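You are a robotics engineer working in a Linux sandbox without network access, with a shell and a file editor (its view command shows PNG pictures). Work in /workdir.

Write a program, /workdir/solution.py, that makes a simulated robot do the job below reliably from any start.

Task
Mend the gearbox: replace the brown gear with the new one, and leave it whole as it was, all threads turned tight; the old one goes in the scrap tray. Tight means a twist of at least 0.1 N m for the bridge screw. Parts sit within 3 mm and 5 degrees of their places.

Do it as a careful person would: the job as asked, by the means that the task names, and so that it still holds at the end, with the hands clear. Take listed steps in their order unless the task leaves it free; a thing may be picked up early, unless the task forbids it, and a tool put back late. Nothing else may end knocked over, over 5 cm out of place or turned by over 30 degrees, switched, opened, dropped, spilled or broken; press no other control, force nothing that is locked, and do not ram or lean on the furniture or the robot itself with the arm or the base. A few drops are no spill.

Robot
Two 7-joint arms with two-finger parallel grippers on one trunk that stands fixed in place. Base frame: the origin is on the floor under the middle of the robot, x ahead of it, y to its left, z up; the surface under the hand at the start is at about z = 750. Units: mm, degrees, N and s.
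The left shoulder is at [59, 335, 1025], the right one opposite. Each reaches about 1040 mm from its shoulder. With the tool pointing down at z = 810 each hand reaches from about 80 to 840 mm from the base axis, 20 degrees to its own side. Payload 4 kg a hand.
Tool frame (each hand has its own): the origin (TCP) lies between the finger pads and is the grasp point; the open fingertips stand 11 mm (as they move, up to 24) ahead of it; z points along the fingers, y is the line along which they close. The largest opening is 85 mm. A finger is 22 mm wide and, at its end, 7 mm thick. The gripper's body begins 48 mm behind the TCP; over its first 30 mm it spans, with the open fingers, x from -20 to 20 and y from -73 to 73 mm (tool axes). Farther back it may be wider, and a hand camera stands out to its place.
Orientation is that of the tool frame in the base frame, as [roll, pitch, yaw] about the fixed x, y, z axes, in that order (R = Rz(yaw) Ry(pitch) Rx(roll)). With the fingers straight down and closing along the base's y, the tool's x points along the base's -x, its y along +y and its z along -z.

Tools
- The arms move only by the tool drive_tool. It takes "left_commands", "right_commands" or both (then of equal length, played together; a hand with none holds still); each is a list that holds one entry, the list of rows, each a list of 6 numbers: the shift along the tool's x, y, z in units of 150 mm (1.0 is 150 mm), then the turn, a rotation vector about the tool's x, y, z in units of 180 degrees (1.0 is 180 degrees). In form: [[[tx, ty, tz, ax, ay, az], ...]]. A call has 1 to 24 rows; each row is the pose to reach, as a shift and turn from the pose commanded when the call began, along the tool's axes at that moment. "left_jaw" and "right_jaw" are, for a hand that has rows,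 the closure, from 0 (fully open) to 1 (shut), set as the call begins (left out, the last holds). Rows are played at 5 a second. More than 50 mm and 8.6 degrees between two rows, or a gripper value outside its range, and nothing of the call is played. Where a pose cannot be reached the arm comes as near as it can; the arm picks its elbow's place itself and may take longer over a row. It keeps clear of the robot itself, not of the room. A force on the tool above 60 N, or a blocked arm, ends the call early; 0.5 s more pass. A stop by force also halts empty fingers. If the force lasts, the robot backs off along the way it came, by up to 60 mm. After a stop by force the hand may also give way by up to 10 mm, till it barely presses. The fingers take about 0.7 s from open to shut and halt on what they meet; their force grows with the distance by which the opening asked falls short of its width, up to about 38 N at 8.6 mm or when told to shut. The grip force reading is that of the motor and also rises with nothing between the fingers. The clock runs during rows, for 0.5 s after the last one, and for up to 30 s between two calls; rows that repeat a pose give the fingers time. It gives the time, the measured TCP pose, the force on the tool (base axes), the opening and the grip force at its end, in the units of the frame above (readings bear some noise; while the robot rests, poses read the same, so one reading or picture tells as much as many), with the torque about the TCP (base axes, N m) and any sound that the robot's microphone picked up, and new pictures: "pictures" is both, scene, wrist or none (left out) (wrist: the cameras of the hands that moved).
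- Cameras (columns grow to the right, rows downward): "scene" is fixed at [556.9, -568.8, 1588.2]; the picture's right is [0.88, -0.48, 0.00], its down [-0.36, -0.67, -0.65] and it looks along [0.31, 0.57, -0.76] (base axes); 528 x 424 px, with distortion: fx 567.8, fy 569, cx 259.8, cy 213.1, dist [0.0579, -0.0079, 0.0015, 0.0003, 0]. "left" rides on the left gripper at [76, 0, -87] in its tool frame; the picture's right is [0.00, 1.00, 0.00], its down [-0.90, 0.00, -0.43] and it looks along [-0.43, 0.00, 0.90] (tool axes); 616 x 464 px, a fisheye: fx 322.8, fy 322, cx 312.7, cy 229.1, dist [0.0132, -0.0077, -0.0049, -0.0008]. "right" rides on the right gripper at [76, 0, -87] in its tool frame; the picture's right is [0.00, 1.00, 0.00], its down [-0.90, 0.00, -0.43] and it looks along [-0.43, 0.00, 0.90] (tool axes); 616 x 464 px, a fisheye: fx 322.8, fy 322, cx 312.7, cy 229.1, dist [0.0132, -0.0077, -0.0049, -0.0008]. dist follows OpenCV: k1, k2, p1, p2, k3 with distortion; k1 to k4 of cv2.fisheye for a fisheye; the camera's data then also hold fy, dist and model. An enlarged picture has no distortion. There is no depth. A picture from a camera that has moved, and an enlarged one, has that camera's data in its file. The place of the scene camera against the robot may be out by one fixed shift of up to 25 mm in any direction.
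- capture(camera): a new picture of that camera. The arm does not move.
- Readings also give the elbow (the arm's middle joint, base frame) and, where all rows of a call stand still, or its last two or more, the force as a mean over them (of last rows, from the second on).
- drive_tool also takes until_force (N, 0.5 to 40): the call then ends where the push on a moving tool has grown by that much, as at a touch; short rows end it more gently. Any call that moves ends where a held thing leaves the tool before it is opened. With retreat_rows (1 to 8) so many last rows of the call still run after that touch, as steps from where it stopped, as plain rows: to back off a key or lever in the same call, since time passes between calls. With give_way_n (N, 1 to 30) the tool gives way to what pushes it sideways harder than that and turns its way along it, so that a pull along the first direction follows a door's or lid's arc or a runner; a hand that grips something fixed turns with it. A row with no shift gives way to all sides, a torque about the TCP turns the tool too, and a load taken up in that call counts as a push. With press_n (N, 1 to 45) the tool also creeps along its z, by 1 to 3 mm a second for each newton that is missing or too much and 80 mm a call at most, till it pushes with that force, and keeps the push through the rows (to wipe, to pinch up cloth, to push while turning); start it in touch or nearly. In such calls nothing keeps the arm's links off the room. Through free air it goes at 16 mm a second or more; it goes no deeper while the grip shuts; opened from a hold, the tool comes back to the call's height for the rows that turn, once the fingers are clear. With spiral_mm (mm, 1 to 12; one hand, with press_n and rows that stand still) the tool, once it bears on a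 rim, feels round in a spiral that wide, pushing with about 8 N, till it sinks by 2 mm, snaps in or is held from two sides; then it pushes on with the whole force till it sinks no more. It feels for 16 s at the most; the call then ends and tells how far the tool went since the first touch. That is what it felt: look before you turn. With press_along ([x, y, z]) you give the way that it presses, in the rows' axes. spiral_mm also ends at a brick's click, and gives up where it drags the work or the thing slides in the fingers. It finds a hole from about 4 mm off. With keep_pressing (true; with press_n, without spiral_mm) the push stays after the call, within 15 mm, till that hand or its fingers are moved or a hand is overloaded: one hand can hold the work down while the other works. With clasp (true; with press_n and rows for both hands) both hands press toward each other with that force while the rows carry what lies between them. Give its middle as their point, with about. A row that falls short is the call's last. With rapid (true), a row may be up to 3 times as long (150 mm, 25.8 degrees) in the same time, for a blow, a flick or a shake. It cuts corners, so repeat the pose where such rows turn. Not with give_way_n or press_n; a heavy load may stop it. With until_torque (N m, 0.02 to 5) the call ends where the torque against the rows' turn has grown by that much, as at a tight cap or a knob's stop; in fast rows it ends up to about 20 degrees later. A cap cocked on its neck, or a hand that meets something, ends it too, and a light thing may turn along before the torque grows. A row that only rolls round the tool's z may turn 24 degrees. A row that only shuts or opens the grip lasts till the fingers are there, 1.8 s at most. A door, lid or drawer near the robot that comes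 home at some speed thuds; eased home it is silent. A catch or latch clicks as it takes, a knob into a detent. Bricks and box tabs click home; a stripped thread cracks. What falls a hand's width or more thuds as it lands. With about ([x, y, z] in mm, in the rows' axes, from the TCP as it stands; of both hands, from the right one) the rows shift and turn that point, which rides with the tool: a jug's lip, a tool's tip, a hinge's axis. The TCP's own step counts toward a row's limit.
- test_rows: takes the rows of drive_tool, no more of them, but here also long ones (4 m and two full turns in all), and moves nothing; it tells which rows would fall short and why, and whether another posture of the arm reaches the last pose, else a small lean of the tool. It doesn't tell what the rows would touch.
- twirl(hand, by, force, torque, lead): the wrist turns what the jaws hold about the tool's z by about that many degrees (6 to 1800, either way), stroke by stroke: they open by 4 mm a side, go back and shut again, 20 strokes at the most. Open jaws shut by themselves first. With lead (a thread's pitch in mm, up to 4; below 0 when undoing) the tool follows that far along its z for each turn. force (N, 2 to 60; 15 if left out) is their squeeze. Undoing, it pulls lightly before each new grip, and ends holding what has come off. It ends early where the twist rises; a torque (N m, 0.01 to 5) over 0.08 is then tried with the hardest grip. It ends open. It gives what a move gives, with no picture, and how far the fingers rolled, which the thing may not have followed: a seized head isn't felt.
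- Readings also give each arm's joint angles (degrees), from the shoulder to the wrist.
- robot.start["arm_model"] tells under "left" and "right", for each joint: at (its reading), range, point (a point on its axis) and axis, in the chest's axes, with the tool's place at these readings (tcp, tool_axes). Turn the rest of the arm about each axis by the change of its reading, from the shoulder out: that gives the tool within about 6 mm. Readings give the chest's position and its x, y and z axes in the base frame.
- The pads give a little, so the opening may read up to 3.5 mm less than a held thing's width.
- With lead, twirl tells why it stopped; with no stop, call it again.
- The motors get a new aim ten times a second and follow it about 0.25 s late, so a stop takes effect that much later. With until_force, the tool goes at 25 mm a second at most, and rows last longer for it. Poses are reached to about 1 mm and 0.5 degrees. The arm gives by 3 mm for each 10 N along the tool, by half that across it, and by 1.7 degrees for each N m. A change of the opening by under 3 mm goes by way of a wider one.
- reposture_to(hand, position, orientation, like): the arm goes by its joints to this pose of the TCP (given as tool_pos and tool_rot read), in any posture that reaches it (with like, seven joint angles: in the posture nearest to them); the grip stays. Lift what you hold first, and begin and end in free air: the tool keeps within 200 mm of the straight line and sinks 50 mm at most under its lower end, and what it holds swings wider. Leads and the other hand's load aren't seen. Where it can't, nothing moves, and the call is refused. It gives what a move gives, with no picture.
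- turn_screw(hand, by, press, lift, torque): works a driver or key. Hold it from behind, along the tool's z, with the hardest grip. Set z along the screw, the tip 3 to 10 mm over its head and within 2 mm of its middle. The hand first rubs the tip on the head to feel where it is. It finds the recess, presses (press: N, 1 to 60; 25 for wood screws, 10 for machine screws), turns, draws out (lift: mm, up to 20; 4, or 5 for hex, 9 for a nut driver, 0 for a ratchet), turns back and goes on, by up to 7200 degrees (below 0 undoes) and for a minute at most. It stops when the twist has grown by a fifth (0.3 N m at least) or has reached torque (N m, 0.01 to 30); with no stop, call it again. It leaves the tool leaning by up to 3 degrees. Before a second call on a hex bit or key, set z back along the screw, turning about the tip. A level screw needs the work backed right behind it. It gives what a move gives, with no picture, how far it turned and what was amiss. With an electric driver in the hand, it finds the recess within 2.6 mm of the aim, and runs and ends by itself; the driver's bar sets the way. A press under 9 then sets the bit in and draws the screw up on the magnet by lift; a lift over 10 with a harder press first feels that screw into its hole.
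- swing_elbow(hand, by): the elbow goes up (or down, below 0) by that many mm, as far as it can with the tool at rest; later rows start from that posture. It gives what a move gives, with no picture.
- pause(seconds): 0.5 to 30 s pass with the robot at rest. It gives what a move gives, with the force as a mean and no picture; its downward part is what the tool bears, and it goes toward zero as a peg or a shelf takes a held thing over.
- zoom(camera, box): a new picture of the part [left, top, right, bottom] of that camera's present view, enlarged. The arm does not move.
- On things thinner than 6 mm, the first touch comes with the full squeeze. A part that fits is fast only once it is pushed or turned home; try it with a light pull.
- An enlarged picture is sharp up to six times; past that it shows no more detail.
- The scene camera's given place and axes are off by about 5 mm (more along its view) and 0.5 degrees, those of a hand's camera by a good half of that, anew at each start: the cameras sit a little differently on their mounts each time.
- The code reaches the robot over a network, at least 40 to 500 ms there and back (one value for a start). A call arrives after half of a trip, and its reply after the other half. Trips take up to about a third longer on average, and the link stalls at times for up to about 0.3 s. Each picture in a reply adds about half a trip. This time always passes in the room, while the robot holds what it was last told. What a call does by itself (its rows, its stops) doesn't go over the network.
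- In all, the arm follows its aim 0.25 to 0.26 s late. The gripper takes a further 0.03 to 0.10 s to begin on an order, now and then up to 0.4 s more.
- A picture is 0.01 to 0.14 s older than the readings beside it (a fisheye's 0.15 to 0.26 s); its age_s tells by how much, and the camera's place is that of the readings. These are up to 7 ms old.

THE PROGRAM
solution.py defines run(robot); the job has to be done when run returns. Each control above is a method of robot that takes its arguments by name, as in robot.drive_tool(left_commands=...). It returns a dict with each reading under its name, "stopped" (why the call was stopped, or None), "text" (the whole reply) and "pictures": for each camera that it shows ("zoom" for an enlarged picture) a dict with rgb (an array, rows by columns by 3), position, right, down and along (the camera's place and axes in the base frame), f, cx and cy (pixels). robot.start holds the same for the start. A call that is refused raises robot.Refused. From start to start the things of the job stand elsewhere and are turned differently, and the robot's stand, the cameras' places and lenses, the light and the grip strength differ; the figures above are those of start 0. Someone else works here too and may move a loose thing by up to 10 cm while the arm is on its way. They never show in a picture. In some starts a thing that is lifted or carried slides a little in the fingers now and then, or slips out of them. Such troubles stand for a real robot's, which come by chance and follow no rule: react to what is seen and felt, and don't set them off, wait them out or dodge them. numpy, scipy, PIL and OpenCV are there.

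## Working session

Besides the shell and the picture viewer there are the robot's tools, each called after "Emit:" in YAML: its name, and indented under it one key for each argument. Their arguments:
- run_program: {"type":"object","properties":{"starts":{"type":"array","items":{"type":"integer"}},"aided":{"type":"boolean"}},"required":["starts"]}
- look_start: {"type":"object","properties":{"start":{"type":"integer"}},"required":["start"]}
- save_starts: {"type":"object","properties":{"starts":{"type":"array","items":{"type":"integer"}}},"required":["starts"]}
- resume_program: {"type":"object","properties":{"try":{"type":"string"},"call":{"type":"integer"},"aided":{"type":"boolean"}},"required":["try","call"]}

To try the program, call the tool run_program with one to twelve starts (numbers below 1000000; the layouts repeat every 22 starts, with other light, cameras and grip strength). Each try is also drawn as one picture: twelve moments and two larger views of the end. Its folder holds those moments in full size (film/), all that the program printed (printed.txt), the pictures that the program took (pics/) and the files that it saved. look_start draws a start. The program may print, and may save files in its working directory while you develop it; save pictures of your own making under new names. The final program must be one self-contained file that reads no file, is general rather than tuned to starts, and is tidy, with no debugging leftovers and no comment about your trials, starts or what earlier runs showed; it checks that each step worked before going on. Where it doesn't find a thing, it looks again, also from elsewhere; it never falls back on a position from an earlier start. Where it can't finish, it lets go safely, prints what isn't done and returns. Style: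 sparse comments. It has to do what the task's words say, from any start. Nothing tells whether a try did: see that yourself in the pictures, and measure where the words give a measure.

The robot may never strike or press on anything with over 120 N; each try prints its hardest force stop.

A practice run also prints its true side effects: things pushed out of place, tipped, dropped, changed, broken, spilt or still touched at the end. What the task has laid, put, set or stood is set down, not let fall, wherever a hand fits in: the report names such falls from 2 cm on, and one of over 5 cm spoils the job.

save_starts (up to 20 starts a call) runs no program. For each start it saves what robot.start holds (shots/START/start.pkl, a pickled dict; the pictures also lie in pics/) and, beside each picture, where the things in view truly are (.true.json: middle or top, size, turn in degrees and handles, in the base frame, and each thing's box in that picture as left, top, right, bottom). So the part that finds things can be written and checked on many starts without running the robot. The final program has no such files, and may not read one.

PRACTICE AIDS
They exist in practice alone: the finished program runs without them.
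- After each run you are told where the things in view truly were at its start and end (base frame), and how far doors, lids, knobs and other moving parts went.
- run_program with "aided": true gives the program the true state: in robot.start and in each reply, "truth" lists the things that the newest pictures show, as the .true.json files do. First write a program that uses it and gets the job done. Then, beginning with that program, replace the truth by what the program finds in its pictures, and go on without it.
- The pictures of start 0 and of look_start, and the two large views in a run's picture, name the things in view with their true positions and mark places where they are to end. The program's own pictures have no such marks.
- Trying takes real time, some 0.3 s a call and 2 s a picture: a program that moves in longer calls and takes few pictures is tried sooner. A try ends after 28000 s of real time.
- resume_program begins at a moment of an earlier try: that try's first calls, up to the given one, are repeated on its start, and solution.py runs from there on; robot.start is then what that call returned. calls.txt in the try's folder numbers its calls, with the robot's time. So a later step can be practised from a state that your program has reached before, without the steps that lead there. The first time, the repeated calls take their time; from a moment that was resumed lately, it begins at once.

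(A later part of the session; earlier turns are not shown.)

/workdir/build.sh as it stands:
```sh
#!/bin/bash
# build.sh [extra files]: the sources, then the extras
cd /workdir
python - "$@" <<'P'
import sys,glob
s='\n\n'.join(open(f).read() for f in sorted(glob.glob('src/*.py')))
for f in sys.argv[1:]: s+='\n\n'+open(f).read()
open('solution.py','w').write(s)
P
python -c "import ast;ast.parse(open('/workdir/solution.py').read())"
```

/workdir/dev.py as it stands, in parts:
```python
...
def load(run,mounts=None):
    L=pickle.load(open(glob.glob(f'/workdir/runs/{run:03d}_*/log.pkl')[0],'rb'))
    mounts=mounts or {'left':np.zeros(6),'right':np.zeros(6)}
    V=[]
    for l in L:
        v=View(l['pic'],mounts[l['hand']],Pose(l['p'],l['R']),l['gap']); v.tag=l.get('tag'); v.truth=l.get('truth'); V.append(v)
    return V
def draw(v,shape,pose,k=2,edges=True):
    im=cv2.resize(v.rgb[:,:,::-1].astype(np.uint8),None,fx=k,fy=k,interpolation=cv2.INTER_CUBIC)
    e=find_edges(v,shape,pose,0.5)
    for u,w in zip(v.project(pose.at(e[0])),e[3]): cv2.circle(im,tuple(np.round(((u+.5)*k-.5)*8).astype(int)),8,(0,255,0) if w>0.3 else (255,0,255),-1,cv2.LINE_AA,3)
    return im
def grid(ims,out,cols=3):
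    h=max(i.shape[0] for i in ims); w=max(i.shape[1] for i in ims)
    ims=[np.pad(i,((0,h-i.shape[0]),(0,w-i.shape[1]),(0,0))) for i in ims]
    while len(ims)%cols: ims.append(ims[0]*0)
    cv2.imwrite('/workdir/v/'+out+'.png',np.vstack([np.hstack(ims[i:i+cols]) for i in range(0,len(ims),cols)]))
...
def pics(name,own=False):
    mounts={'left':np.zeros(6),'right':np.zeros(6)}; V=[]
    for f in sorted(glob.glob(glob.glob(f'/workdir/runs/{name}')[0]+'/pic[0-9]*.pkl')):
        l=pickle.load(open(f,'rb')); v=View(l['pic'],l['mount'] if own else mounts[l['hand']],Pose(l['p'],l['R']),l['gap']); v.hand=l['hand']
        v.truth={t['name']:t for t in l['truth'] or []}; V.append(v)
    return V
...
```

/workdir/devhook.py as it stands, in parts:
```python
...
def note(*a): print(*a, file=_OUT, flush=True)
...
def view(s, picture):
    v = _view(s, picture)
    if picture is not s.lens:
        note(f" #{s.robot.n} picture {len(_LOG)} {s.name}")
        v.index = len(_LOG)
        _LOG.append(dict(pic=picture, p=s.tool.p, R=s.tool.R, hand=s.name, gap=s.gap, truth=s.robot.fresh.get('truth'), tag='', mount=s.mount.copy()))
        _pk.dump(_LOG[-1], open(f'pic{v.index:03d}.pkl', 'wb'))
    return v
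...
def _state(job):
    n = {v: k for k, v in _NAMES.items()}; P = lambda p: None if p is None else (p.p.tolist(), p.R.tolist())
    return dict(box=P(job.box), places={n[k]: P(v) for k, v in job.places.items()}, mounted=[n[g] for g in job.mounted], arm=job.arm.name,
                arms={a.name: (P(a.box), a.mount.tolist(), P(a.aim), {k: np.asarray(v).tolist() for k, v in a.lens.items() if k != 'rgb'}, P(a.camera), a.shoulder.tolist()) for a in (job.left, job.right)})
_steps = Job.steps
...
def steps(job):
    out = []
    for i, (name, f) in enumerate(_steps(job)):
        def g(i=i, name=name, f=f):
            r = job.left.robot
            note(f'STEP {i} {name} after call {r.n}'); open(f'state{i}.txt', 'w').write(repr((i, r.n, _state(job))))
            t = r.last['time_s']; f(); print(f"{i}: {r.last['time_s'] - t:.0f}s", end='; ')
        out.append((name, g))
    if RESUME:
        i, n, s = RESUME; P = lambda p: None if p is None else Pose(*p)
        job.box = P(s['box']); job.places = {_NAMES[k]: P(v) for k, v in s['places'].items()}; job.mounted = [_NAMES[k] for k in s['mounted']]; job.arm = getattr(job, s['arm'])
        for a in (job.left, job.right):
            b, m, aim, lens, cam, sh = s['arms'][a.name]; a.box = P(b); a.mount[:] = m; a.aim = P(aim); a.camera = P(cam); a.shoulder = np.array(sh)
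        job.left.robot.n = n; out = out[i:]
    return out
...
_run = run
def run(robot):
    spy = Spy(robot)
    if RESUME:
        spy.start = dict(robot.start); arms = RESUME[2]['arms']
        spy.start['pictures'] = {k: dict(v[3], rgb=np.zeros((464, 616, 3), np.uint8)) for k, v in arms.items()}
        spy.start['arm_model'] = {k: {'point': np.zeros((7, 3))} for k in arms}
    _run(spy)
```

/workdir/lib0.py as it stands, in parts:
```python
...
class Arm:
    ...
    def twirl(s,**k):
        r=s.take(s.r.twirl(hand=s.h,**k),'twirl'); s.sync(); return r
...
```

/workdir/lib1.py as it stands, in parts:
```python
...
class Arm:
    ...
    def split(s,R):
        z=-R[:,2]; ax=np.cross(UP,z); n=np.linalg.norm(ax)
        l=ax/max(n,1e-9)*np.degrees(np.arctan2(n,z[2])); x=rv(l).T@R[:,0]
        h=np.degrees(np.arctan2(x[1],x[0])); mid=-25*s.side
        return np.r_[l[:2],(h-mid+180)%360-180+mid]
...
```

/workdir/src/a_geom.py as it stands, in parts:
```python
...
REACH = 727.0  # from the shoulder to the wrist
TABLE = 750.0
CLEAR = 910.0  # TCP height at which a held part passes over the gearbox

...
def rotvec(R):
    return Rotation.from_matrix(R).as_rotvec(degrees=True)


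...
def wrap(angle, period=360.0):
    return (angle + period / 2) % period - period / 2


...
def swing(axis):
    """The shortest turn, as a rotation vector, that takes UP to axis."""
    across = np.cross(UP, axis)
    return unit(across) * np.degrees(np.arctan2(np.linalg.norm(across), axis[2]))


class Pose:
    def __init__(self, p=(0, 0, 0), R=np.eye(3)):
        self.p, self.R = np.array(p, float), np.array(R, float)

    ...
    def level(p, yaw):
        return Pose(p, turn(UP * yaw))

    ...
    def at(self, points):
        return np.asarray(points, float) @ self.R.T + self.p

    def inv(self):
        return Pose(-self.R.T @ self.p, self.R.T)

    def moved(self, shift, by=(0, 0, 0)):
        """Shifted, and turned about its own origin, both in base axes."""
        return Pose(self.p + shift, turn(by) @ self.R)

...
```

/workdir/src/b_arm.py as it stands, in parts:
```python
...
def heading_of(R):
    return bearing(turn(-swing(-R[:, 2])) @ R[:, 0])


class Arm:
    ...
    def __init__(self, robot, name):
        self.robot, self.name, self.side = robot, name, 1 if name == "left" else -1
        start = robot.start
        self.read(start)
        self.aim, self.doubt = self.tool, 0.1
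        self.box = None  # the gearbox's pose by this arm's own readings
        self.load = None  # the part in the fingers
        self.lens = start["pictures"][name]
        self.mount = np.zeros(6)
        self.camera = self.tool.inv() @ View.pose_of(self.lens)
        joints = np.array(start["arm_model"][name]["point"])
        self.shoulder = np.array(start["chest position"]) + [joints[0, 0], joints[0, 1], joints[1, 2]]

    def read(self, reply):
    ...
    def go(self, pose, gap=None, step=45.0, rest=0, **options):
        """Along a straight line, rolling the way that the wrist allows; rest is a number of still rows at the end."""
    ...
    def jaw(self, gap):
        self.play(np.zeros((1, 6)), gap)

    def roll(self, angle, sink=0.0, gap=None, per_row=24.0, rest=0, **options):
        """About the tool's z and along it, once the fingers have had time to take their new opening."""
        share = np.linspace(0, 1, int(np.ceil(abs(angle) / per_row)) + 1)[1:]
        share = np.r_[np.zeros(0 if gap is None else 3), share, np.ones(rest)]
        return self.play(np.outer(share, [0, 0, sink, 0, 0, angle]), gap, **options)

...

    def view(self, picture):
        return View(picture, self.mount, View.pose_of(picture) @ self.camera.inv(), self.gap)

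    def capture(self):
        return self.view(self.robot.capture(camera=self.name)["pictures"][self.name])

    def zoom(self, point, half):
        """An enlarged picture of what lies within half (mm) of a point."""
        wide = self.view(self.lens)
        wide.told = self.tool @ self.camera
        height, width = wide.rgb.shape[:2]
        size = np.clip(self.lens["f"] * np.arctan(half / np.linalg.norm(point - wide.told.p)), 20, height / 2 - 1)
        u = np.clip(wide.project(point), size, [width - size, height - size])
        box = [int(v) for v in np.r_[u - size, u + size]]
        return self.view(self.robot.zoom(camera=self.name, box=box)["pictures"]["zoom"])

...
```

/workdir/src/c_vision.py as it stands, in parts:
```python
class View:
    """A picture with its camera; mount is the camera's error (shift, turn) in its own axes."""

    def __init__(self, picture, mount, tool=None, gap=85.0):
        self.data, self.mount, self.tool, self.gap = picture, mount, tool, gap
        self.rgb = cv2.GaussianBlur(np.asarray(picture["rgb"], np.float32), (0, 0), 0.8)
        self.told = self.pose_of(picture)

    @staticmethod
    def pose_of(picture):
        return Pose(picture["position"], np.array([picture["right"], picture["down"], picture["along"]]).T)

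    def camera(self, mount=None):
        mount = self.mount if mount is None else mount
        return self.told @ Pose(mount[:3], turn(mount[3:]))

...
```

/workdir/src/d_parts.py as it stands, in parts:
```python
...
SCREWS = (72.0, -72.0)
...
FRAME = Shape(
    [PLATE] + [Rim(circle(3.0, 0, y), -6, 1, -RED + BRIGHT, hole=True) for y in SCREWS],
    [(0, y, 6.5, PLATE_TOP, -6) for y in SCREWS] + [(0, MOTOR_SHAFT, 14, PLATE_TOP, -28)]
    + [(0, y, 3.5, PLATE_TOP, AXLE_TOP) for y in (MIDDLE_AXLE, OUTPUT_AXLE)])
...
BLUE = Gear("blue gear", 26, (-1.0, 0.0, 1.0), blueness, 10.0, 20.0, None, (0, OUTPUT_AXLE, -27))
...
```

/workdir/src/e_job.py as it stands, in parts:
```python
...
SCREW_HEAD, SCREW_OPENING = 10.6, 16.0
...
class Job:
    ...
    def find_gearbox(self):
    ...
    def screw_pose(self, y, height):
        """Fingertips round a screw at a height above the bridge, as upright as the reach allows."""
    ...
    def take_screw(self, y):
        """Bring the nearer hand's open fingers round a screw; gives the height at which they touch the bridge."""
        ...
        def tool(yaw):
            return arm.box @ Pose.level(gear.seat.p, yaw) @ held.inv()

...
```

View /workdir/runs/011_start17/film.png

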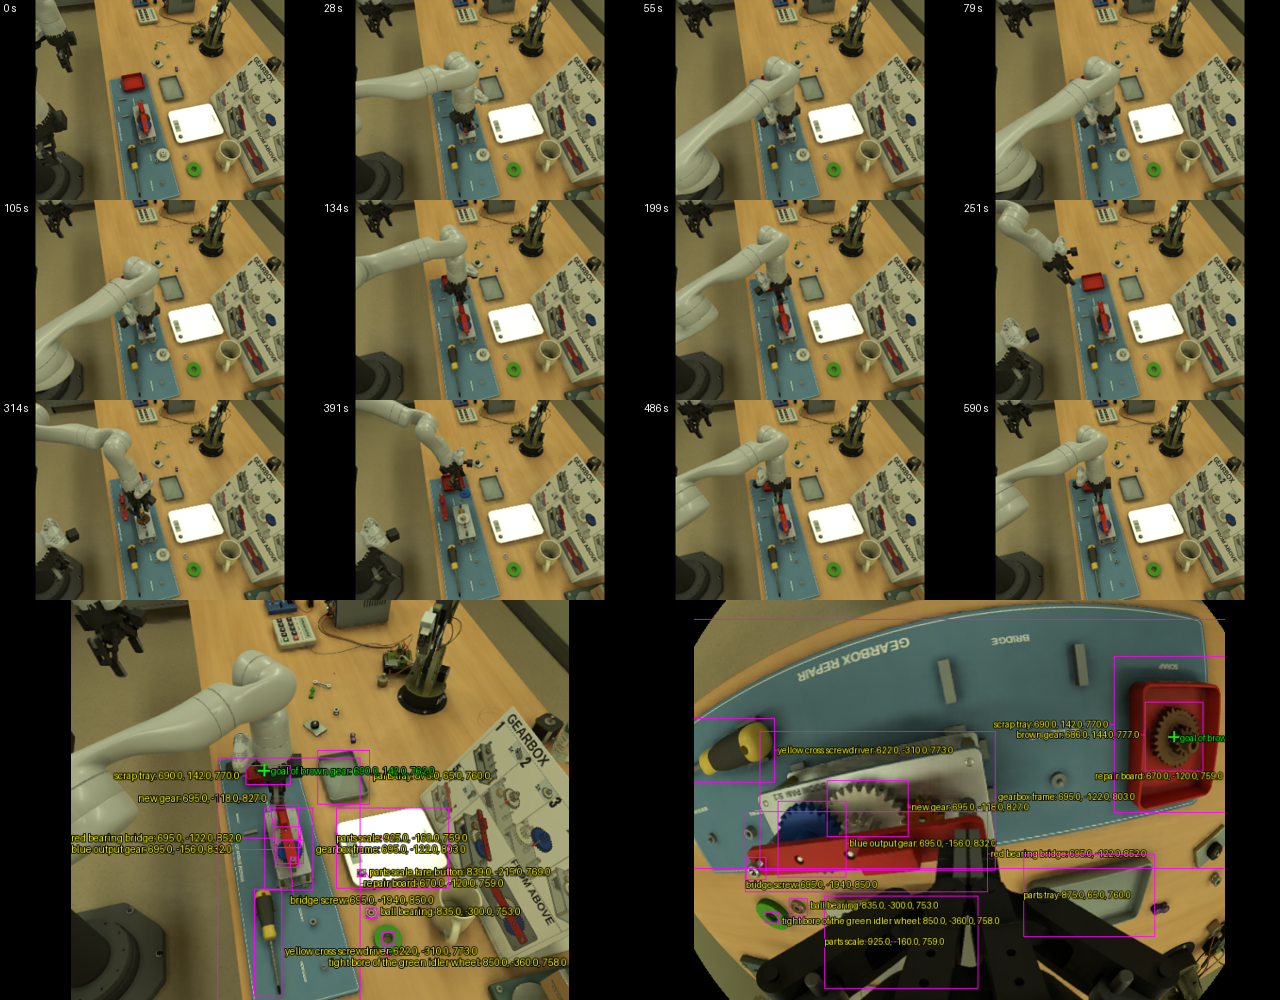

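```bash
cd /workdir && python - <<'E'
exec(open('dev.py').read())
i,n,s=eval(open('runs/011_start2/state7.txt').read())
cam=Pose(*s['arms']['left'][4]); print(cam.p, cam.R)
ims=[]
for i in (26,27):
    l=pickle.load(open(f'runs/011_start2/pic{i:03d}.pkl','rb'))
    T=View.pose_of(l['pic'])@cam.inv(); print(T.p,l['p'],heading_of(T.R),swing(-T.R[:,2]))
    v=View(l['pic'],l['mount'],T,l['gap'])
    g=Pose.level([698.31,39.93,856.96],-77.35) if i==26 else Pose.level([699.04,38.61,856.31],-76.38)
    print((T.inv()@g).p)
    ims+= [draw(v,BLUE,g,1), draw(v,FRAME,Pose.level([698.22,75.9,847.11],-.35),1)]
grid(ims,'a',2)
E
```

```text
[ 75.1  -1.4 -85.3] [[-0.   -0.9  -0.43]
 [ 1.   -0.   -0.  ]
 [ 0.   -0.43  0.9 ]]
[695.99  40.03 893.25] [695.8  43.1 893.1] -61.52489127565218 [-10.65  -5.95   0.  ]
[-6.5  -1.9  35.73]
[696.83  38.55 892.41] [696.4  41.7 892.3] -60.5218572513217 [-10.14  -5.9    0.  ]
[-6.32 -1.87 35.56]
```

View /workdir/v/a.png

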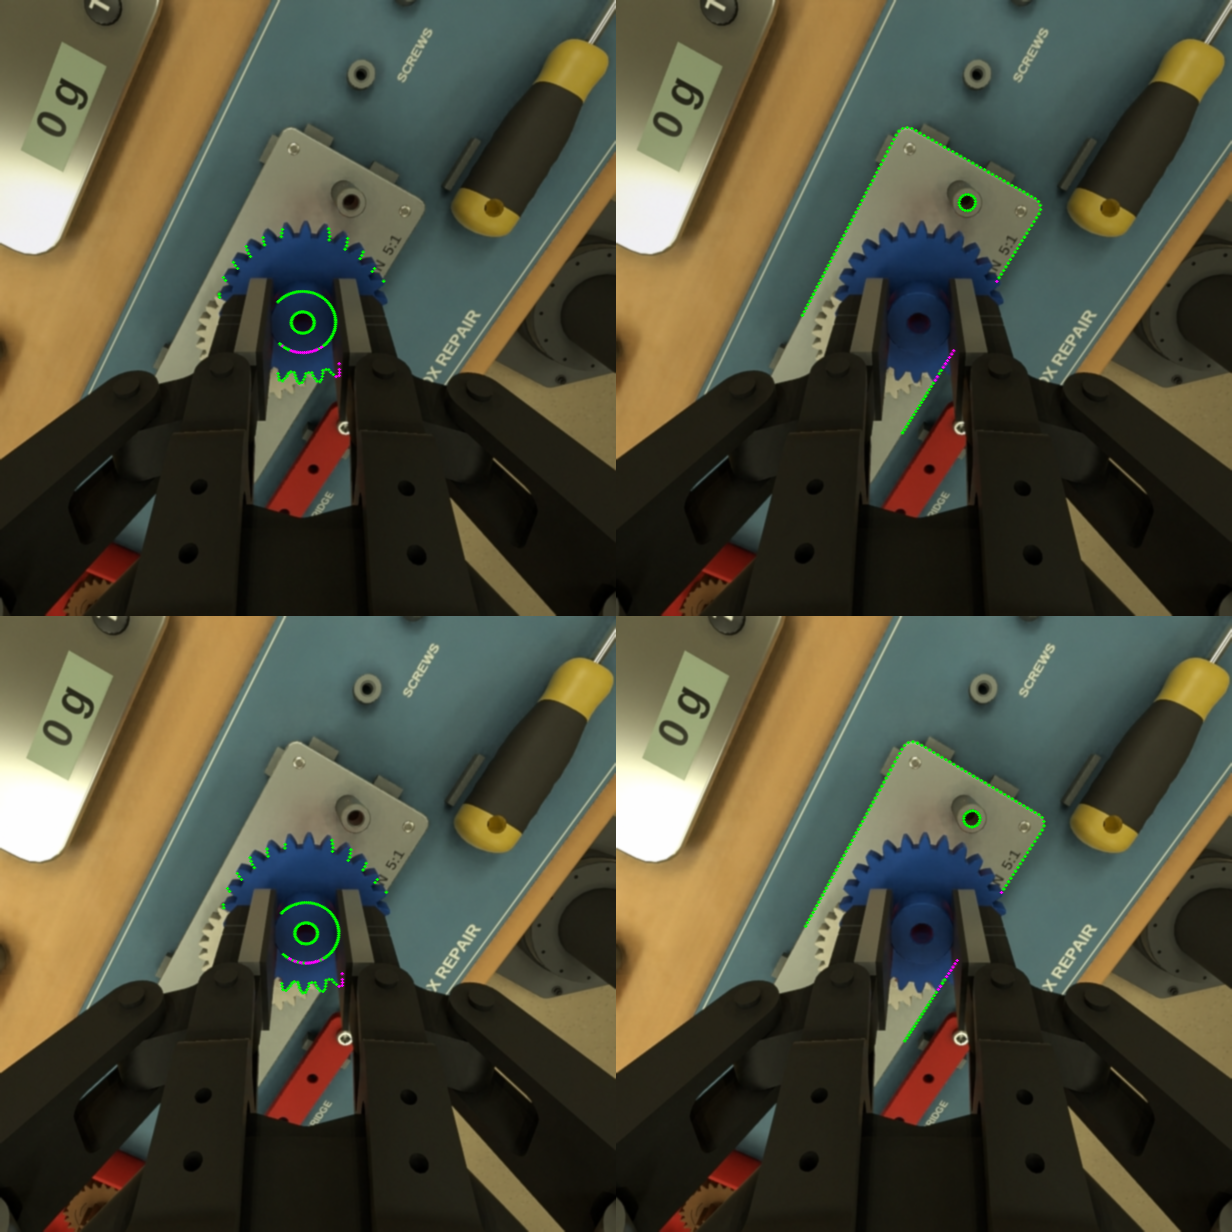

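```bash
cd /workdir && python - <<'E'
exec(open('dev.py').read())
for s in (0,2,8,17,14,4):
  L=[pickle.load(open(f,'rb')) for f in sorted(glob.glob(f'runs/011_start{s}/pic[0-9]*.pkl'))]
  st=pickle.load(open(f'shots/{s}/start.pkl','rb'))
  for h in ('left','right'):
    M=[l for l in L if l['hand']==h]
    if len(M)<3: continue
    A=np.vstack([np.c_[l['R'],np.eye(3)] for l in M]); y=np.concatenate([np.array(l['pic']['position'])-l['p'] for l in M])
    x=np.linalg.lstsq(A,y,rcond=None)[0]; r=(y-A@x).reshape(-1,3)
    T=Pose(st[h+'_tool_pos'],Rotation.from_euler('xyz',st[h+'_tool_rot'],degrees=True).as_matrix())
    c0=T.inv()@View.pose_of(st['pictures'][h])
    print(s,h,len(M),'c',x[:3],'b',x[3:],'rms',r.std(0),'start c',c0.p, 'start resid',np.array(st['pictures'][h]['position'])-T.p-T.R@x[:3]-x[3:])
    if s==2:
      for l in M: 
        T=Pose(l['p'],l['R']); c=T.inv()@View.pose_of(l['pic']); print('    ',l['p'],round(heading_of(l['R'])),c.p,'base',np.array(l['pic']['position'])-T.at([76,0,-87]),rotvec(c.R@c0.R.T))
E
```

```text
0 left 23 c [ 76.4   -0.01 -86.69] b [ 0.42  1.3  -1.17] rms [0.18 0.17 0.14] start c [ 75.8   1.2 -85.9] start resid [ 0.18 -0.08  0.38]
0 right 11 c [ 76.37   0.01 -86.72] b [-0.4  -0.25 -0.22] rms [0.15 0.16 0.22] start c [ 76.9  -0.2 -86.5] start resid [-0.13  0.04 -0.  ]
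2 left 21 c [ 76.5    0.02 -87.06] b [ 1.06 -1.19 -1.75] rms [0.18 0.23 0.17] start c [ 75.1  -1.4 -85.3] start resid [ 0.34 -0.23 -0.01]
     [696.5  90.3 947.8] -92 [ 77.4  -1.  -85.4] base [ 0.95 -1.43 -1.6 ] [-0.02  0.07  0.07]
     [638.2  99.6 929.9] -22 [ 76.68   0.78 -84.77] base [ 1.29 -1.36 -1.58] [-0.05  0.08  0.02]
     [688.8  67.7 947.5] 48 [ 76.29   1.57 -85.26] base [ 1.37 -0.83 -1.73] [-0.1   0.05  0.03]
     [682.7  13.2 914. ] -25 [ 77.69   0.62 -85.33] base [ 1.26 -1.28 -1.67] [-0.04  0.14 -0.1 ]
     [698.4 149.9 914.9] -25 [ 78.3    0.79 -85.14] base [ 1.75 -1.68 -1.87] [-0.05  0.13 -0.05]
     [604.6 254.7 936.8] 0 [ 77.     1.02 -84.65] base [ 1.9  -1.03 -1.71] [-0.1   0.07 -0.05]
     [697.8  68.1 906.3] -90 [ 76.99  -1.28 -85.16] base [ 1.27 -1.52 -1.45] [-0.03  0.12 -0.01]
     [605.6 255.8 934. ] -1 [ 76.73   1.58 -84.69] base [ 1.61 -1.6  -1.8 ] [-0.07  0.07  0.  ]
     [653.4  74.2 919.5] 0 [ 76.54   0.95 -85.18] base [ 1.13 -0.96 -1.52] [-0.11  0.12 -0.05]
     [653.8  74.5 920.9] 0 [ 77.06   1.13 -85.08] base [ 1.64 -1.13 -1.45] [-0.09  0.11 -0.03]
     [595.7 325.1 934.6] -1 [ 76.67   1.1  -85.09] base [ 1.4  -1.12 -1.45] [-0.1   0.12 -0.1 ]
     [686.  340.6 830.7] 5 [ 77.27   1.78 -85.61] base [ 1.74 -1.63 -1.02] [-0.09  0.15 -0.03]
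     [653.1  77.  919.5] 0 [ 76.9    1.02 -85.21] base [ 1.45 -1.03 -1.37] [-0.12  0.08 -0.05]
     [675.3 254.8 926.1] 0 [ 76.64   0.86 -85.04] base [ 1.4  -0.87 -1.51] [-0.09  0.09 -0.06]
     [675.3 254.8 926.1] 0 [ 76.64   0.76 -85.04] base [ 1.4  -0.77 -1.51] [-0.08  0.09 -0.07]
     [734.5 254.9 849. ] 8 [ 76.82   1.58 -85.09] base [ 1.42 -1.39 -1.7 ] [-0.06  0.1  -0.01]
     [695.8  43.1 893.1] -62 [ 77.71  -0.22 -85.  ] base [ 1.2  -1.73 -1.6 ] [-0.03  0.1  -0.06]
     [696.4  41.7 892.3] -61 [ 77.83  -0.37 -84.98] base [ 1.41 -1.73 -1.6 ] [-0.04  0.13 -0.06]
     [695.4  42.2 891.9] -61 [ 77.69  -0.12 -84.92] base [ 1.14 -1.73 -1.7 ] [ 0.02  0.09 -0.03]
     [695.5  42.1 891.6] -61 [ 77.76  -0.39 -85.  ] base [ 1.39 -1.65 -1.61] [-0.01  0.1  -0.03]
     [696.3  42.3 892.4] -61 [ 77.81  -0.07 -85.1 ] base [ 1.14 -1.83 -1.5 ] [-0.    0.11 -0.02]
2 right 10 c [ 76.46   0.11 -86.84] b [-0.15  0.64 -0.23] rms [0.09 0.18 0.18] start c [ 76.2    0.55 -86.7 ] start resid [ 0.41 -0.21  0.08]
     [ 557.3  -39.7 1017.5] 0 [ 76.28  -0.77 -87.14] base [0.2  0.77 0.25] [-0.01  0.14  0.01]
     [679.6  57.6 944.6] 103 [ 77.13   0.14 -86.58] base [-0.07  1.17 -0.33] [-0.01 -0.01  0.1 ]
     [630.8  41.2 917.4] 33 [ 76.48  -0.42 -86.68] base [0.25 0.66 0.05] [-0.    0.07  0.01]
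     [668.5  80.1 945.5] -37 [ 75.89  -0.48 -86.45] base [ 0.27  0.5  -0.47] [ 0.02  0.07 -0.01]
     [648.5  83.4 925.3] 0 [ 76.37  -0.5  -86.65] base [ 0.46  0.51 -0.2 ] [ 0.04  0.09 -0.  ]
     [ 681.  -116.5  921.6] -1 [ 76.22  -0.08 -86.81] base [ 0.28  0.08 -0.08] [-0.    0.14  0.04]
     [ 681.  -116.5  921.6] -1 [ 76.17  -0.48 -86.72] base [ 0.28  0.48 -0.18] [0.01 0.13 0.04]
     [ 745.4 -129.3  854. ] 2 [ 76.17  -0.63 -86.53] base [ 0.27  0.64 -0.42] [-0.05  0.1   0.07]
     [694.9  77.6 892.8] 60 [ 76.81  -0.44 -86.35] base [ 0.09  1.04 -0.42] [-0.1   0.06  0.05]
     [650.9  78.4 921.7] 0 [ 76.26  -0.58 -86.4 ] base [ 0.45  0.58 -0.47] [-0.03  0.1   0.05]
8 left 20 c [ 76.4   -0.12 -86.45] b [-0.06  1.57 -1.11] rms [0.15 0.15 0.22] start c [ 76.45   1.8  -85.23] start resid [ 0.01  0.35 -0.11]
8 right 11 c [ 76.5   -0.19 -86.88] b [-0.55 -0.49 -0.41] rms [0.09 0.12 0.09] start c [ 76.8  -0.3 -86.5] start resid [0.25 0.37 0.02]
17 left 19 c [ 76.31   0.03 -86.86] b [-1.07  0.38 -1.1 ] rms [0.17 0.12 0.32] start c [ 77.5   0.2 -85.5] start resid [-0.11 -0.21 -0.26]
17 right 13 c [ 76.27   0.01 -86.64] b [ 0.28 -0.37 -0.02] rms [0.15 0.14 0.24] start c [ 76.1  -0.3 -86.6] start resid [-0.11  0.05 -0.02]
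14 left 4 c [ 76.49   0.04 -86.8 ] b [ 0.62  1.14 -1.13] rms [0.19 0.1  0.18] start c [ 75.8   1.2 -85.7] start resid [0.07 0.02 0.03]
14 right 5 c [ 76.35  -0.01 -86.17] b [-0.49 -0.17  0.37] rms [0.13 0.13 0.15] start c [ 76.65  -0.08 -86.43] start resid [ 0.19  0.1  -0.1 ]
4 right 6 c [ 76.37  -0.08 -86.68] b [ 0.3  -0.39 -0.18] rms [0.08 0.17 0.16] start c [ 76.    -0.33 -86.6 ] start resid [0.07 0.13 0.11]
```

```bash
cd /workdir && python - <<'E'
import re
p='src/b_arm.py'; s=open(p).read()
s=s.replace("""        self.camera = self.tool.inv() @ View.pose_of(self.lens)
""","""        self.camera = Pose(CAMERA, self.tool.R.T @ View.pose_of(self.lens).R)
        self.offsets = []  # of the pictures' camera places against the tool's readings
""")
s=s.replace("""    def view(self, picture):
        return View(picture, self.mount, View.pose_of(picture) @ self.camera.inv(), self.gap)
""","""    def view(self, picture):
        told = View.pose_of(picture)
        self.offsets.append(told.p - self.tool.at(CAMERA))
        told = told.moved(-np.median(self.offsets, axis=0))
        return View(picture, told, self.mount, told @ self.camera.inv(), self.gap)
""")
s=s.replace("""        wide = self.view(self.lens)
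        wide.told = self.tool @ self.camera
""","""        wide = View(self.lens, self.tool @ self.camera, self.mount)
""")
open(p,'w').write(s)
p='src/c_vision.py'; s=open(p).read()
s=s.replace("""    def __init__(self, picture, mount, tool=None, gap=85.0):
        self.data, self.mount, self.tool, self.gap = picture, mount, tool, gap
""","""    def __init__(self, picture, told, mount, tool=None, gap=85.0):
        self.data, self.told, self.mount, self.tool, self.gap = picture, told, mount, tool, gap
""").replace("        self.told = self.pose_of(picture)\n","")
open(p,'w').write(s)
p='src/a_geom.py'; s=open(p).read()
s=s.replace("TABLE = 750.0\n","CAMERA = np.array([76.4, 0.0, -86.7])  # a hand camera's nominal place in the tool frame\nTABLE = 750.0\n")
open(p,'w').write(s)
p='devhook.py'; s=open(p).read()
s=s.replace("mount=s.mount.copy()))","mount=s.mount.copy(), told=(v.told.p, v.told.R), tool=(v.tool.p, v.tool.R)))")
s=s.replace("a.shoulder.tolist())","a.shoulder.tolist(), np.array(a.offsets).tolist())").replace("b, m, aim, lens, cam, sh =","b, m, aim, lens, cam, sh, offs =").replace("a.shoulder = np.array(sh)","a.shoulder = np.array(sh); a.offsets = list(np.array(offs))")
s=s.replace("""    _run(spy)""","""    try:
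        _run(spy)
    except Exception as e:
        import traceback; note(traceback.format_exc()); print('ERR', repr(e))""")
open(p,'w').write(s)
p='dev.py'; s=open(p).read()
s=s.replace("v=View(l['pic'],l['mount'] if own else mounts[l['hand']],Pose(l['p'],l['R']),l['gap'])","v=View(l['pic'],Pose(*l['told']) if 'told' in l else Pose(Pose(l['p'],l['R']).at(CAMERA),View.pose_of(l['pic']).R),l['mount'] if own else mounts[l['hand']],Pose(*l.get('tool',(l['p'],l['R']))),l['gap'])")
open(p,'w').write(s)
E
cat > x1.py <<'E'
def _exp(job):
    y = SCREWS[1]
    job.find_gearbox(); floor = job.take_screw(y); arm = job.arm; r = arm.robot
    note('floor', floor)
    def peek(tag):
        arm.jaw(30)
        t = r.capture(camera=arm.name).get('truth') or []
        c = arm.box.at([0, y, 0])
        note('PEEK', tag, [(s['centre'], s['yaw']) for s in t if s['name'] == 'bridge screw' and abs(s['centre'][1] - c[1]) < 20])
    def steps(way, n, d, h=0.3, rest=0):
        arm.go(job.screw_pose(y, floor + h), SCREW_OPENING, rest=2); arm.jaw(0)
        for _ in range(n): arm.roll(way * d, rest=rest)
    peek('start')
    steps(1, 8, 4); peek('tightened 32 in steps')
    steps(-1, 12, 4); peek('undone 48 in steps')
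    steps(-1, 1, 90); peek('undone 90')
    steps(1, 0, 0); arm.roll(190, until_torque=0.12); peek('until torque')
    arm.roll(-100)
    steps(1, 8, 4); peek('tightened 32 in steps')
    steps(1, 1, 48); peek('tightened 48 at once')
    arm.roll(-60)
    arm.go(job.screw_pose(y, floor + 0.3), SCREW_OPENING, rest=2)
    rep = r.twirl(hand=arm.name, by=90, force=60, torque=0.25); arm.read(rep); arm.aim = arm.tool
    note('TWIRL', [l for l in rep['text'].split('\n') if not l.startswith(_STD)]); peek('twirl')
    arm.go(job.screw_pose(y, 30))
Job.steps = lambda job: [('exp', lambda: _exp(job))]
E
./build.sh devhook.py x1.py
```

```text
(no output)
```

Emit:
run_program:
  starts: [8,4,17]
  aided: true

```text
start 8: the program ran to its end; ended at 103 s after 82 calls; force stops 0; side effects: none; picture: runs/012_start8/film.png
truly, at the start (base frame, mm): new gear middle [706.0, -166.0, 773.0], turned 171.0 degrees; blue output gear middle [646.0, -6.0, 832.0], turned 3.0 degrees; red bearing bridge middle [646.0, 28.0, 852.0], turned -90.0 degrees; bridge screw middle [646.0, 100.0, 844.0], turned -90.0 degrees; bridge screw middle [646.0, -44.0, 844.0], turned -90.0 degrees; brown gear middle [646.0, 32.0, 827.0], turned 84.0 degrees; drive scrap top [640.0, 292.0, 762.0], turned -90.0 degrees; yellow cross screwdriver middle [572.0, -160.0, 773.0], turned -90.0 degrees; gearbox frame middle [646.0, 28.0, 803.0], turned -90.0 degrees; repair board middle [620.0, 30.0, 759.0], turned -90.0 degrees; ball bearing middle [785.0, -150.0, 753.0], turned -90.0 degrees; green idler wheel middle [800.0, -210.0, 756.0], turned -90.0 degrees; scrap tray middle [640.0, 292.0, 770.0], turned -90.0 degrees; parts scale tare button middle [789.0, -65.0, 769.0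], slid to -0.0 (shut 0.0, open 2.0)
truly, at the end (base frame, mm): new gear middle [706.0, -166.0, 773.0], turned 171.0 degrees; blue output gear middle [645.0, -6.0, 832.0], turned 3.0 degrees; red bearing bridge middle [646.0, 28.0, 852.0], turned -90.0 degrees; bridge screw middle [646.0, 100.0, 844.0], turned -90.0 degrees; bridge screw middle [646.0, -44.0, 844.0], turned -100.0 degrees; brown gear middle [645.0, 32.0, 827.0], turned 83.0 degrees; drive scrap top [640.0, 292.0, 762.0], turned -90.0 degrees; scrap tray middle [640.0, 292.0, 770.0], turned -90.0 degrees; yellow cross screwdriver middle [572.0, -160.0, 773.0], turned -90.0 degrees; gearbox frame middle [646.0, 28.0, 803.0], turned -90.0 degrees; repair board middle [620.0, 30.0, 759.0], turned -90.0 degrees; thumb nut middle [800.0, 410.0, 764.0], turned -63.0 degrees
truly, parts that move: parts scale tare button slides from 0 (shut) to 2 (open) mm: -0 at the start, -0 to -0 on the way, -0 at the end; tight bore of the green idler wheel slides from 0 (shut) to 5 (open) mm: 0 at the start, 0 to 0 on the way, 0 at the end

start 4: the program ran to its end; ended at 100 s after 82 calls; force stops 0; side effects: none; picture: runs/012_start4/film.png
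truly, at the start (base frame, mm): new gear middle [663.0, -268.0, 773.0], turned -57.0 degrees; blue output gear middle [596.0, -106.0, 832.0], turned 3.0 degrees; red bearing bridge middle [596.0, -72.0, 852.0], turned -90.0 degrees; bridge screw middle [596.0, 0.0, 844.0], turned -90.0 degrees; bridge screw middle [596.0, -144.0, 844.0], turned -90.0 degrees; brown gear middle [596.0, -68.0, 827.0], turned 84.0 degrees; drive scrap top [590.0, 192.0, 762.0], turned -90.0 degrees; yellow cross screwdriver middle [522.0, -260.0, 773.0], turned -90.0 degrees; gearbox frame middle [596.0, -72.0, 803.0], turned -90.0 degrees; repair board middle [570.0, -70.0, 759.0], turned -90.0 degrees; scrap tray middle [590.0, 192.0, 770.0], turned -90.0 degrees; ball bearing middle [735.0, -250.0, 753.0], turned -90.0 degrees; tight bore of the green idler wheel middle [750.0, -310.0, 758.0], slid to 0.0 (shut 0.0, open 5.0); green idler wheel middle [750.0, -310.0, 756.0], turned -90.0 degrees; parts scale tare button middle [739.0, -165.0, 769.0], slid to -0.0 (shut 0.0, open 2.0)
truly, at the end (base frame, mm): new gear middle [663.0, -268.0, 773.0], turned -57.0 degrees; blue output gear middle [595.0, -106.0, 832.0], turned 3.0 degrees; red bearing bridge middle [596.0, -72.0, 852.0], turned -90.0 degrees; bridge screw middle [596.0, 0.0, 844.0], turned -90.0 degrees; bridge screw middle [596.0, -144.0, 844.0], turned -111.0 degrees; brown gear middle [596.0, -68.0, 827.0], turned 83.0 degrees; drive scrap top [590.0, 192.0, 762.0], turned -90.0 degrees; yellow cross screwdriver middle [522.0, -260.0, 773.0], turned -90.0 degrees; scrap tray middle [590.0, 192.0, 770.0], turned -90.0 degrees; gearbox frame middle [596.0, -72.0, 803.0], turned -90.0 degrees; repair board middle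 [570.0, -70.0, 759.0], turned -90.0 degrees; thumb nut middle [750.0, 310.0, 764.0], turned -63.0 degrees; ball bearing middle [735.0, -250.0, 753.0], turned -90.0 degrees; tight bore of the green idler wheel middle [750.0, -310.0, 758.0], slid to 0.0 (shut 0.0, open 5.0); green idler wheel middle [750.0, -310.0, 756.0], turned -90.0 degrees; clamp plate middle [750.0, 310.0, 762.0], turned -63.0 degrees
truly, parts that move: tight bore of the green idler wheel slides from 0 (shut) to 5 (open) mm: 0 at the start, 0 to 0 on the way, 0 at the end; parts scale tare button slides from 0 (shut) to 2 (open) mm: -0 at the start, -0 to -0 on the way, -0 at the end

start 17: the program ran to its end; ended at 104 s after 82 calls; force stops 0; side effects: none; picture: runs/012_start17/film.png
truly, at the start (base frame, mm): new gear middle [744.0, -274.0, 773.0], turned 32.0 degrees; blue output gear middle [696.0, -156.0, 832.0], turned 3.0 degrees; red bearing bridge middle [696.0, -122.0, 852.0], turned -90.0 degrees; bridge screw middle [696.0, -50.0, 844.0], turned -90.0 degrees; bridge screw middle [696.0, -194.0, 844.0], turned -90.0 degrees; brown gear middle [696.0, -118.0, 827.0], turned 84.0 degrees; drive scrap top [690.0, 142.0, 762.0], turned -90.0 degrees; scrap tray middle [690.0, 142.0, 770.0], turned -90.0 degrees; yellow cross screwdriver middle [622.0, -310.0, 773.0], turned -90.0 degrees; gearbox frame middle [696.0, -122.0, 803.0], turned -90.0 degrees; repair board middle [670.0, -120.0, 759.0], turned -90.0 degrees
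truly, at the end (base frame, mm): new gear middle [744.0, -274.0, 773.0], turned 32.0 degrees; blue output gear middle [695.0, -156.0, 832.0], turned 3.0 degrees; red bearing bridge middle [696.0, -122.0, 852.0], turned -90.0 degrees; bridge screw middle [696.0, -50.0, 844.0], turned -90.0 degrees; bridge screw middle [696.0, -194.0, 844.0], turned -111.0 degrees; brown gear middle [696.0, -118.0, 827.0], turned 83.0 degrees; drive scrap top [690.0, 142.0, 762.0], turned -90.0 degrees; yellow cross screwdriver middle [622.0, -310.0, 773.0], turned -90.0 degrees; scrap tray middle [690.0, 142.0, 770.0], turned -90.0 degrees; repair board middle [670.0, -120.0, 759.0], turned -90.0 degrees; gearbox frame middle [696.0, -122.0, 803.0], turned -90.0 degrees
truly, parts that move: parts scale tare button slides from 0 (shut) to 2 (open) mm: -0 at the start, -0 to -0 on the way, -0 at the end; tight bore of the green idler wheel slides from 0 (shut) to 5 (open) mm: 0 at the start, 0 to 0 on the way, 0 at the end
```

```bash
cd /workdir && for s in 8 4 17; do echo == $s; grep -E "fit GEARBOX|floor" runs/012_start$s/log.txt | cut -c1-150; python - <<E
import re
out=[]
for l in open('runs/012_start$s/log.txt').read().split('floor')[1].split('\n')[1:]:
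    m=re.search(r' n(\d+) \[(.*?)\] e \[(.*?)\] \[(.*?)\] F \[(.*?)\] T \[(.*?)\] gap (\S+) (\S+) q \[(.*?)\]',l)
    if m:
        g=m.groups()
        if float(g[6])<13: out.append(f"{float(g[5].split()[2]):.2f}/{float(g[3].split()[2]):.1f}/z{float(g[1].split()[2])-873:.1f}")
    elif l: print(' '.join(out)); print('   ',l[:400]); out=[]
E
done
```

```text
== 8
    fit GEARBOX [646.09  28.05 849.04] yaw -0.02 tilt [0. 0.] moved [0.54 0.05 0.18] 0.83 [-0.22 -1.65  2.53 -0.19  0.25 -0.  ] in tool [11.66  0.57 9
    fit GEARBOX [645.86  28.64 849.09] yaw -0.01 tilt [0. 0.] moved [-0.23  0.59  0.06] 0.74  in tool [ 30.13 -65.28  65.25]
floor -0.14331071549077024

    PEEK start [([646.0, -44.0, 844.0], -90.0)]
-0.04/-0.0/z0.3 0.04/-0.0/z0.4 0.04/0.1/z0.4 0.05/0.1/z0.4 0.04/0.3/z0.4 0.02/0.1/z0.4 0.04/0.2/z0.5 0.04/-0.0/z0.5 0.00/-0.1/z0.6
    PEEK tightened 32 in steps [([646.0, -44.0, 844.0], -96.0)]
-0.03/-0.2/z0.4 -0.03/-0.0/z0.4 -0.01/-0.0/z0.4 -0.02/-0.2/z0.4 0.00/-0.1/z0.4 0.04/-0.3/z0.4 0.00/-0.3/z0.4 0.01/-0.0/z0.4 -0.04/-0.1/z0.4 0.00/-0.1/z0.4 -0.01/-0.3/z0.5 -0.03/0.1/z0.5 -0.02/0.1/z0.6
    PEEK undone 48 in steps [([646.0, -44.0, 845.0], -74.0)]
0.01/0.1/z0.4 0.01/0.3/z0.7
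    PEEK undone 90 [([646.0, -44.0, 845.0], 17.0)]
-0.01/-0.2/z0.7 0.03/-0.2/z0.8
    PEEK until torque [([646.0, -44.0, 844.0], -98.0)]
0.01/0.0/z1.0 0.07/0.2/z1.0 0.02/0.1/z1.0 0.03/0.0/z1.0 0.01/-0.1/z1.0 -0.02/-0.2/z1.0 0.04/-0.1/z1.0 0.01/0.2/z0.9 0.05/-0.0/z0.9
    PEEK tightened 32 in steps [([646.0, -44.0, 844.0], -99.0)]
0.01/0.1/z0.8 0.05/-0.1/z0.7
    PEEK tightened 48 at once [([646.0, -44.0, 844.0], -99.0)]

    TWIRL ['fingers rolled: 90.0', 'strokes: 2']

    PEEK twirl [([646.0, -44.0, 844.0], -100.0)]
== 4
    fit GEARBOX [595.9  -71.9  848.74] yaw -0.27 tilt [0. 0.] moved [-2.2  -0.67 -0.43] 0.84 [ 0.05  3.06  3.34  0.18  0.02 -0.01] in tool [11.73 -0.9
    fit GEARBOX [596.29 -71.31 848.68] yaw -0.33 tilt [0. 0.] moved [ 0.39  0.58 -0.07] 0.75  in tool [ 31.52 -64.79  64.47]
floor 0.17452213385558935

    PEEK start [([596.0, -144.0, 844.0], -90.0)]
0.01/-0.1/z0.4 0.00/0.2/z0.4 0.11/0.1/z0.4 0.08/0.2/z0.4 0.12/0.2/z0.4 0.10/0.5/z0.4 0.13/0.3/z0.4 0.08/0.3/z0.3 0.04/0.1/z0.4
    PEEK tightened 32 in steps [([596.0, -144.0, 844.0], -107.0)]
0.00/-0.0/z0.8 0.03/-0.2/z0.7 -0.02/-0.1/z0.7 0.01/0.1/z0.6 -0.09/-0.3/z0.6 -0.11/-0.2/z0.6 -0.02/-0.3/z0.6 -0.05/-0.2/z0.6 0.00/0.1/z0.5 0.00/-0.1/z0.5 -0.02/0.1/z0.8 -0.04/-0.2/z0.8 -0.01/-0.0/z0.8
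    PEEK undone 48 in steps [([596.0, -144.0, 844.0], -76.0)]
0.03/-0.0/z0.3 -0.02/-0.0/z0.6
    PEEK undone 90 [([596.0, -144.0, 845.0], 14.0)]
0.02/-0.0/z0.2 -0.05/0.2/z0.4
    PEEK until torque [([596.0, -144.0, 844.0], -109.0)]
-0.04/0.4/z0.4 0.00/0.4/z0.5 0.00/0.4/z0.5 0.09/0.5/z0.5 0.09/0.6/z0.4 0.16/0.5/z0.5 0.08/0.4/z0.5 0.08/0.6/z0.5 0.06/0.4/z0.5
    PEEK tightened 32 in steps [([595.0, -144.0, 844.0], -110.0)]
0.01/0.3/z0.5 0.03/0.3/z0.6
    PEEK tightened 48 at once [([596.0, -144.0, 844.0], -110.0)]

    TWIRL ['fingers rolled: 90.0', 'strokes: 2']

    PEEK twirl [([596.0, -144.0, 844.0], -111.0)]
== 17
    fit GEARBOX [ 696.03 -121.96  848.59] yaw -0.14 tilt [0. 0.] moved [ 2.75 -0.5  -1.03] 0.76 [-2.13 -1.95 -4.67  0.15  0.24 -0.  ] in tool [11.54  
    fit GEARBOX [ 696.15 -121.87  848.52] yaw -0.06 tilt [0. 0.] moved [ 0.12  0.09 -0.06] 0.72  in tool [ 29.1  -65.39  65.59]
floor 0.4275484457532457

    PEEK start [([696.0, -194.0, 844.0], -90.0)]
-0.04/-0.1/z0.3 0.07/0.3/z0.3 0.04/0.1/z0.4 0.10/0.5/z0.3 0.14/0.4/z0.3 0.13/0.5/z0.3 0.09/0.4/z0.3 0.03/0.1/z0.3 0.09/0.4/z0.4
    PEEK tightened 32 in steps [([696.0, -194.0, 844.0], -107.0)]
0.00/-0.2/z0.2 -0.11/-0.1/z0.3 -0.02/0.1/z0.3 -0.01/0.1/z0.3 -0.08/-0.1/z0.3 -0.06/-0.0/z0.3 -0.06/-0.1/z0.3 -0.07/-0.3/z0.4 -0.01/-0.2/z0.4 -0.01/-0.1/z0.4 -0.08/-0.1/z0.4 0.00/-0.1/z0.4 -0.01/-0.1/z0.4
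    PEEK undone 48 in steps [([696.0, -194.0, 844.0], -75.0)]
-0.01/-0.1/z0.4 0.06/0.3/z0.9
    PEEK undone 90 [([696.0, -194.0, 845.0], 16.0)]
0.00/0.2/z0.4 -0.06/-0.3/z0.4
    PEEK until torque [([696.0, -194.0, 844.0], -108.0)]
-0.03/-0.1/z0.3 0.03/0.1/z0.4 0.04/-0.1/z0.5 0.11/0.2/z0.6 0.08/0.2/z0.6 0.15/0.1/z0.6 0.12/0.2/z0.4 0.06/0.3/z0.4 0.06/0.1/z0.4
    PEEK tightened 32 in steps [([696.0, -194.0, 844.0], -109.0)]
0.04/0.1/z0.6 0.06/-0.2/z0.6
    PEEK tightened 48 at once [([696.0, -194.0, 844.0], -110.0)]

    TWIRL ['fingers rolled: 90.0', 'strokes: 2']

    PEEK twirl [([696.0, -194.0, 844.0], -111.0)]
```

```bash
cd /workdir && grep -h "until_torque" runs/012_start*/log.txt | cut -c1-250; cat > x1.py <<'E'
def _exp(job):
    y = SCREWS[1]
    job.find_gearbox(); floor = job.take_screw(y); arm = job.arm; r = arm.robot
    note('floor', floor)
    def peek(tag):
        arm.jaw(SCREW_OPENING)
        t = r.capture(camera=arm.name).get('truth') or []
        c = arm.box.at([0, y, 0])
        note('PEEK', tag, [s['yaw'] for s in t if s['name'] == 'bridge screw' and abs(s['centre'][1] - c[1]) < 20])
    def grip(h=0.3):
        arm.roll(-arm.side * arm.wrist + 1e-3)
        arm.go(job.screw_pose(y, floor + h), SCREW_OPENING, rest=2); arm.jaw(0)
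    def twist(a, thr, per):
        h = heading_of(arm.tool.R); ok = arm.roll(a, per_row=per, until_torque=thr)
        peek(f'twist {a} thr {thr} stopped {not ok} after {wrap(h - heading_of(arm.tool.R)):.1f}')
    for thr in (0.05, 0.08, 0.11, 0.14):
        grip(); twist(-6, thr, 1)
    grip(); arm.roll(-40); peek('undone')
    grip(); twist(72, 0.04, 3)
    for thr in (0.06, 0.08, 0.10, 0.12, 0.14, 0.16, 0.18, 0.2, 0.23, 0.26, 0.3, 0.35, 0.4):
        grip(); twist(24, thr, 1.5)
    for thr in (0.12, 0.16, 0.2, 0.26):
        grip(); twist(72, thr, 24)
    arm.go(job.screw_pose(y, 30))
Job.steps = lambda job: [('exp', lambda: _exp(job))]
E
./build.sh devhook.py x1.py
```

```text
 #54 69.6 r n8 [ 695.6 -194.6  873.4] e [-0.47 -0.73  0.  ] [ 0.1  0.3 -0.3] F [0.  0.3 0.6] T [-0.08 -0.03 -0.06] gap 10.2 38.2 q [-25  78   8] {'until_torque': 0.12} ['stopped in row 7 (right hand): the torque grew by the amount asked; the commande
 #54 66.2 r n8 [ 595.1 -144.1  873.4] e [-0.77 -0.79  0.1 ] [-0.1 -0.1  0.2] F [ 0.2 -0.6  1.2] T [-0.1  -0.03 -0.05] gap 10.1 40.7 q [-17  63   0] {'until_torque': 0.12} ['stopped in row 7 (right hand): the torque grew by the amount asked; the comma
 #54 69.2 r n8 [645.5 -43.1 873.8] e [-0.34  0.26  0.4 ] [ 0.1  0.2 -0.2] F [-2.2 -2.5 -0.3] T [-0.05  0.05  0.03] gap 10.6 22.4 q [-45  84 -65] {'until_torque': 0.12} 
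```

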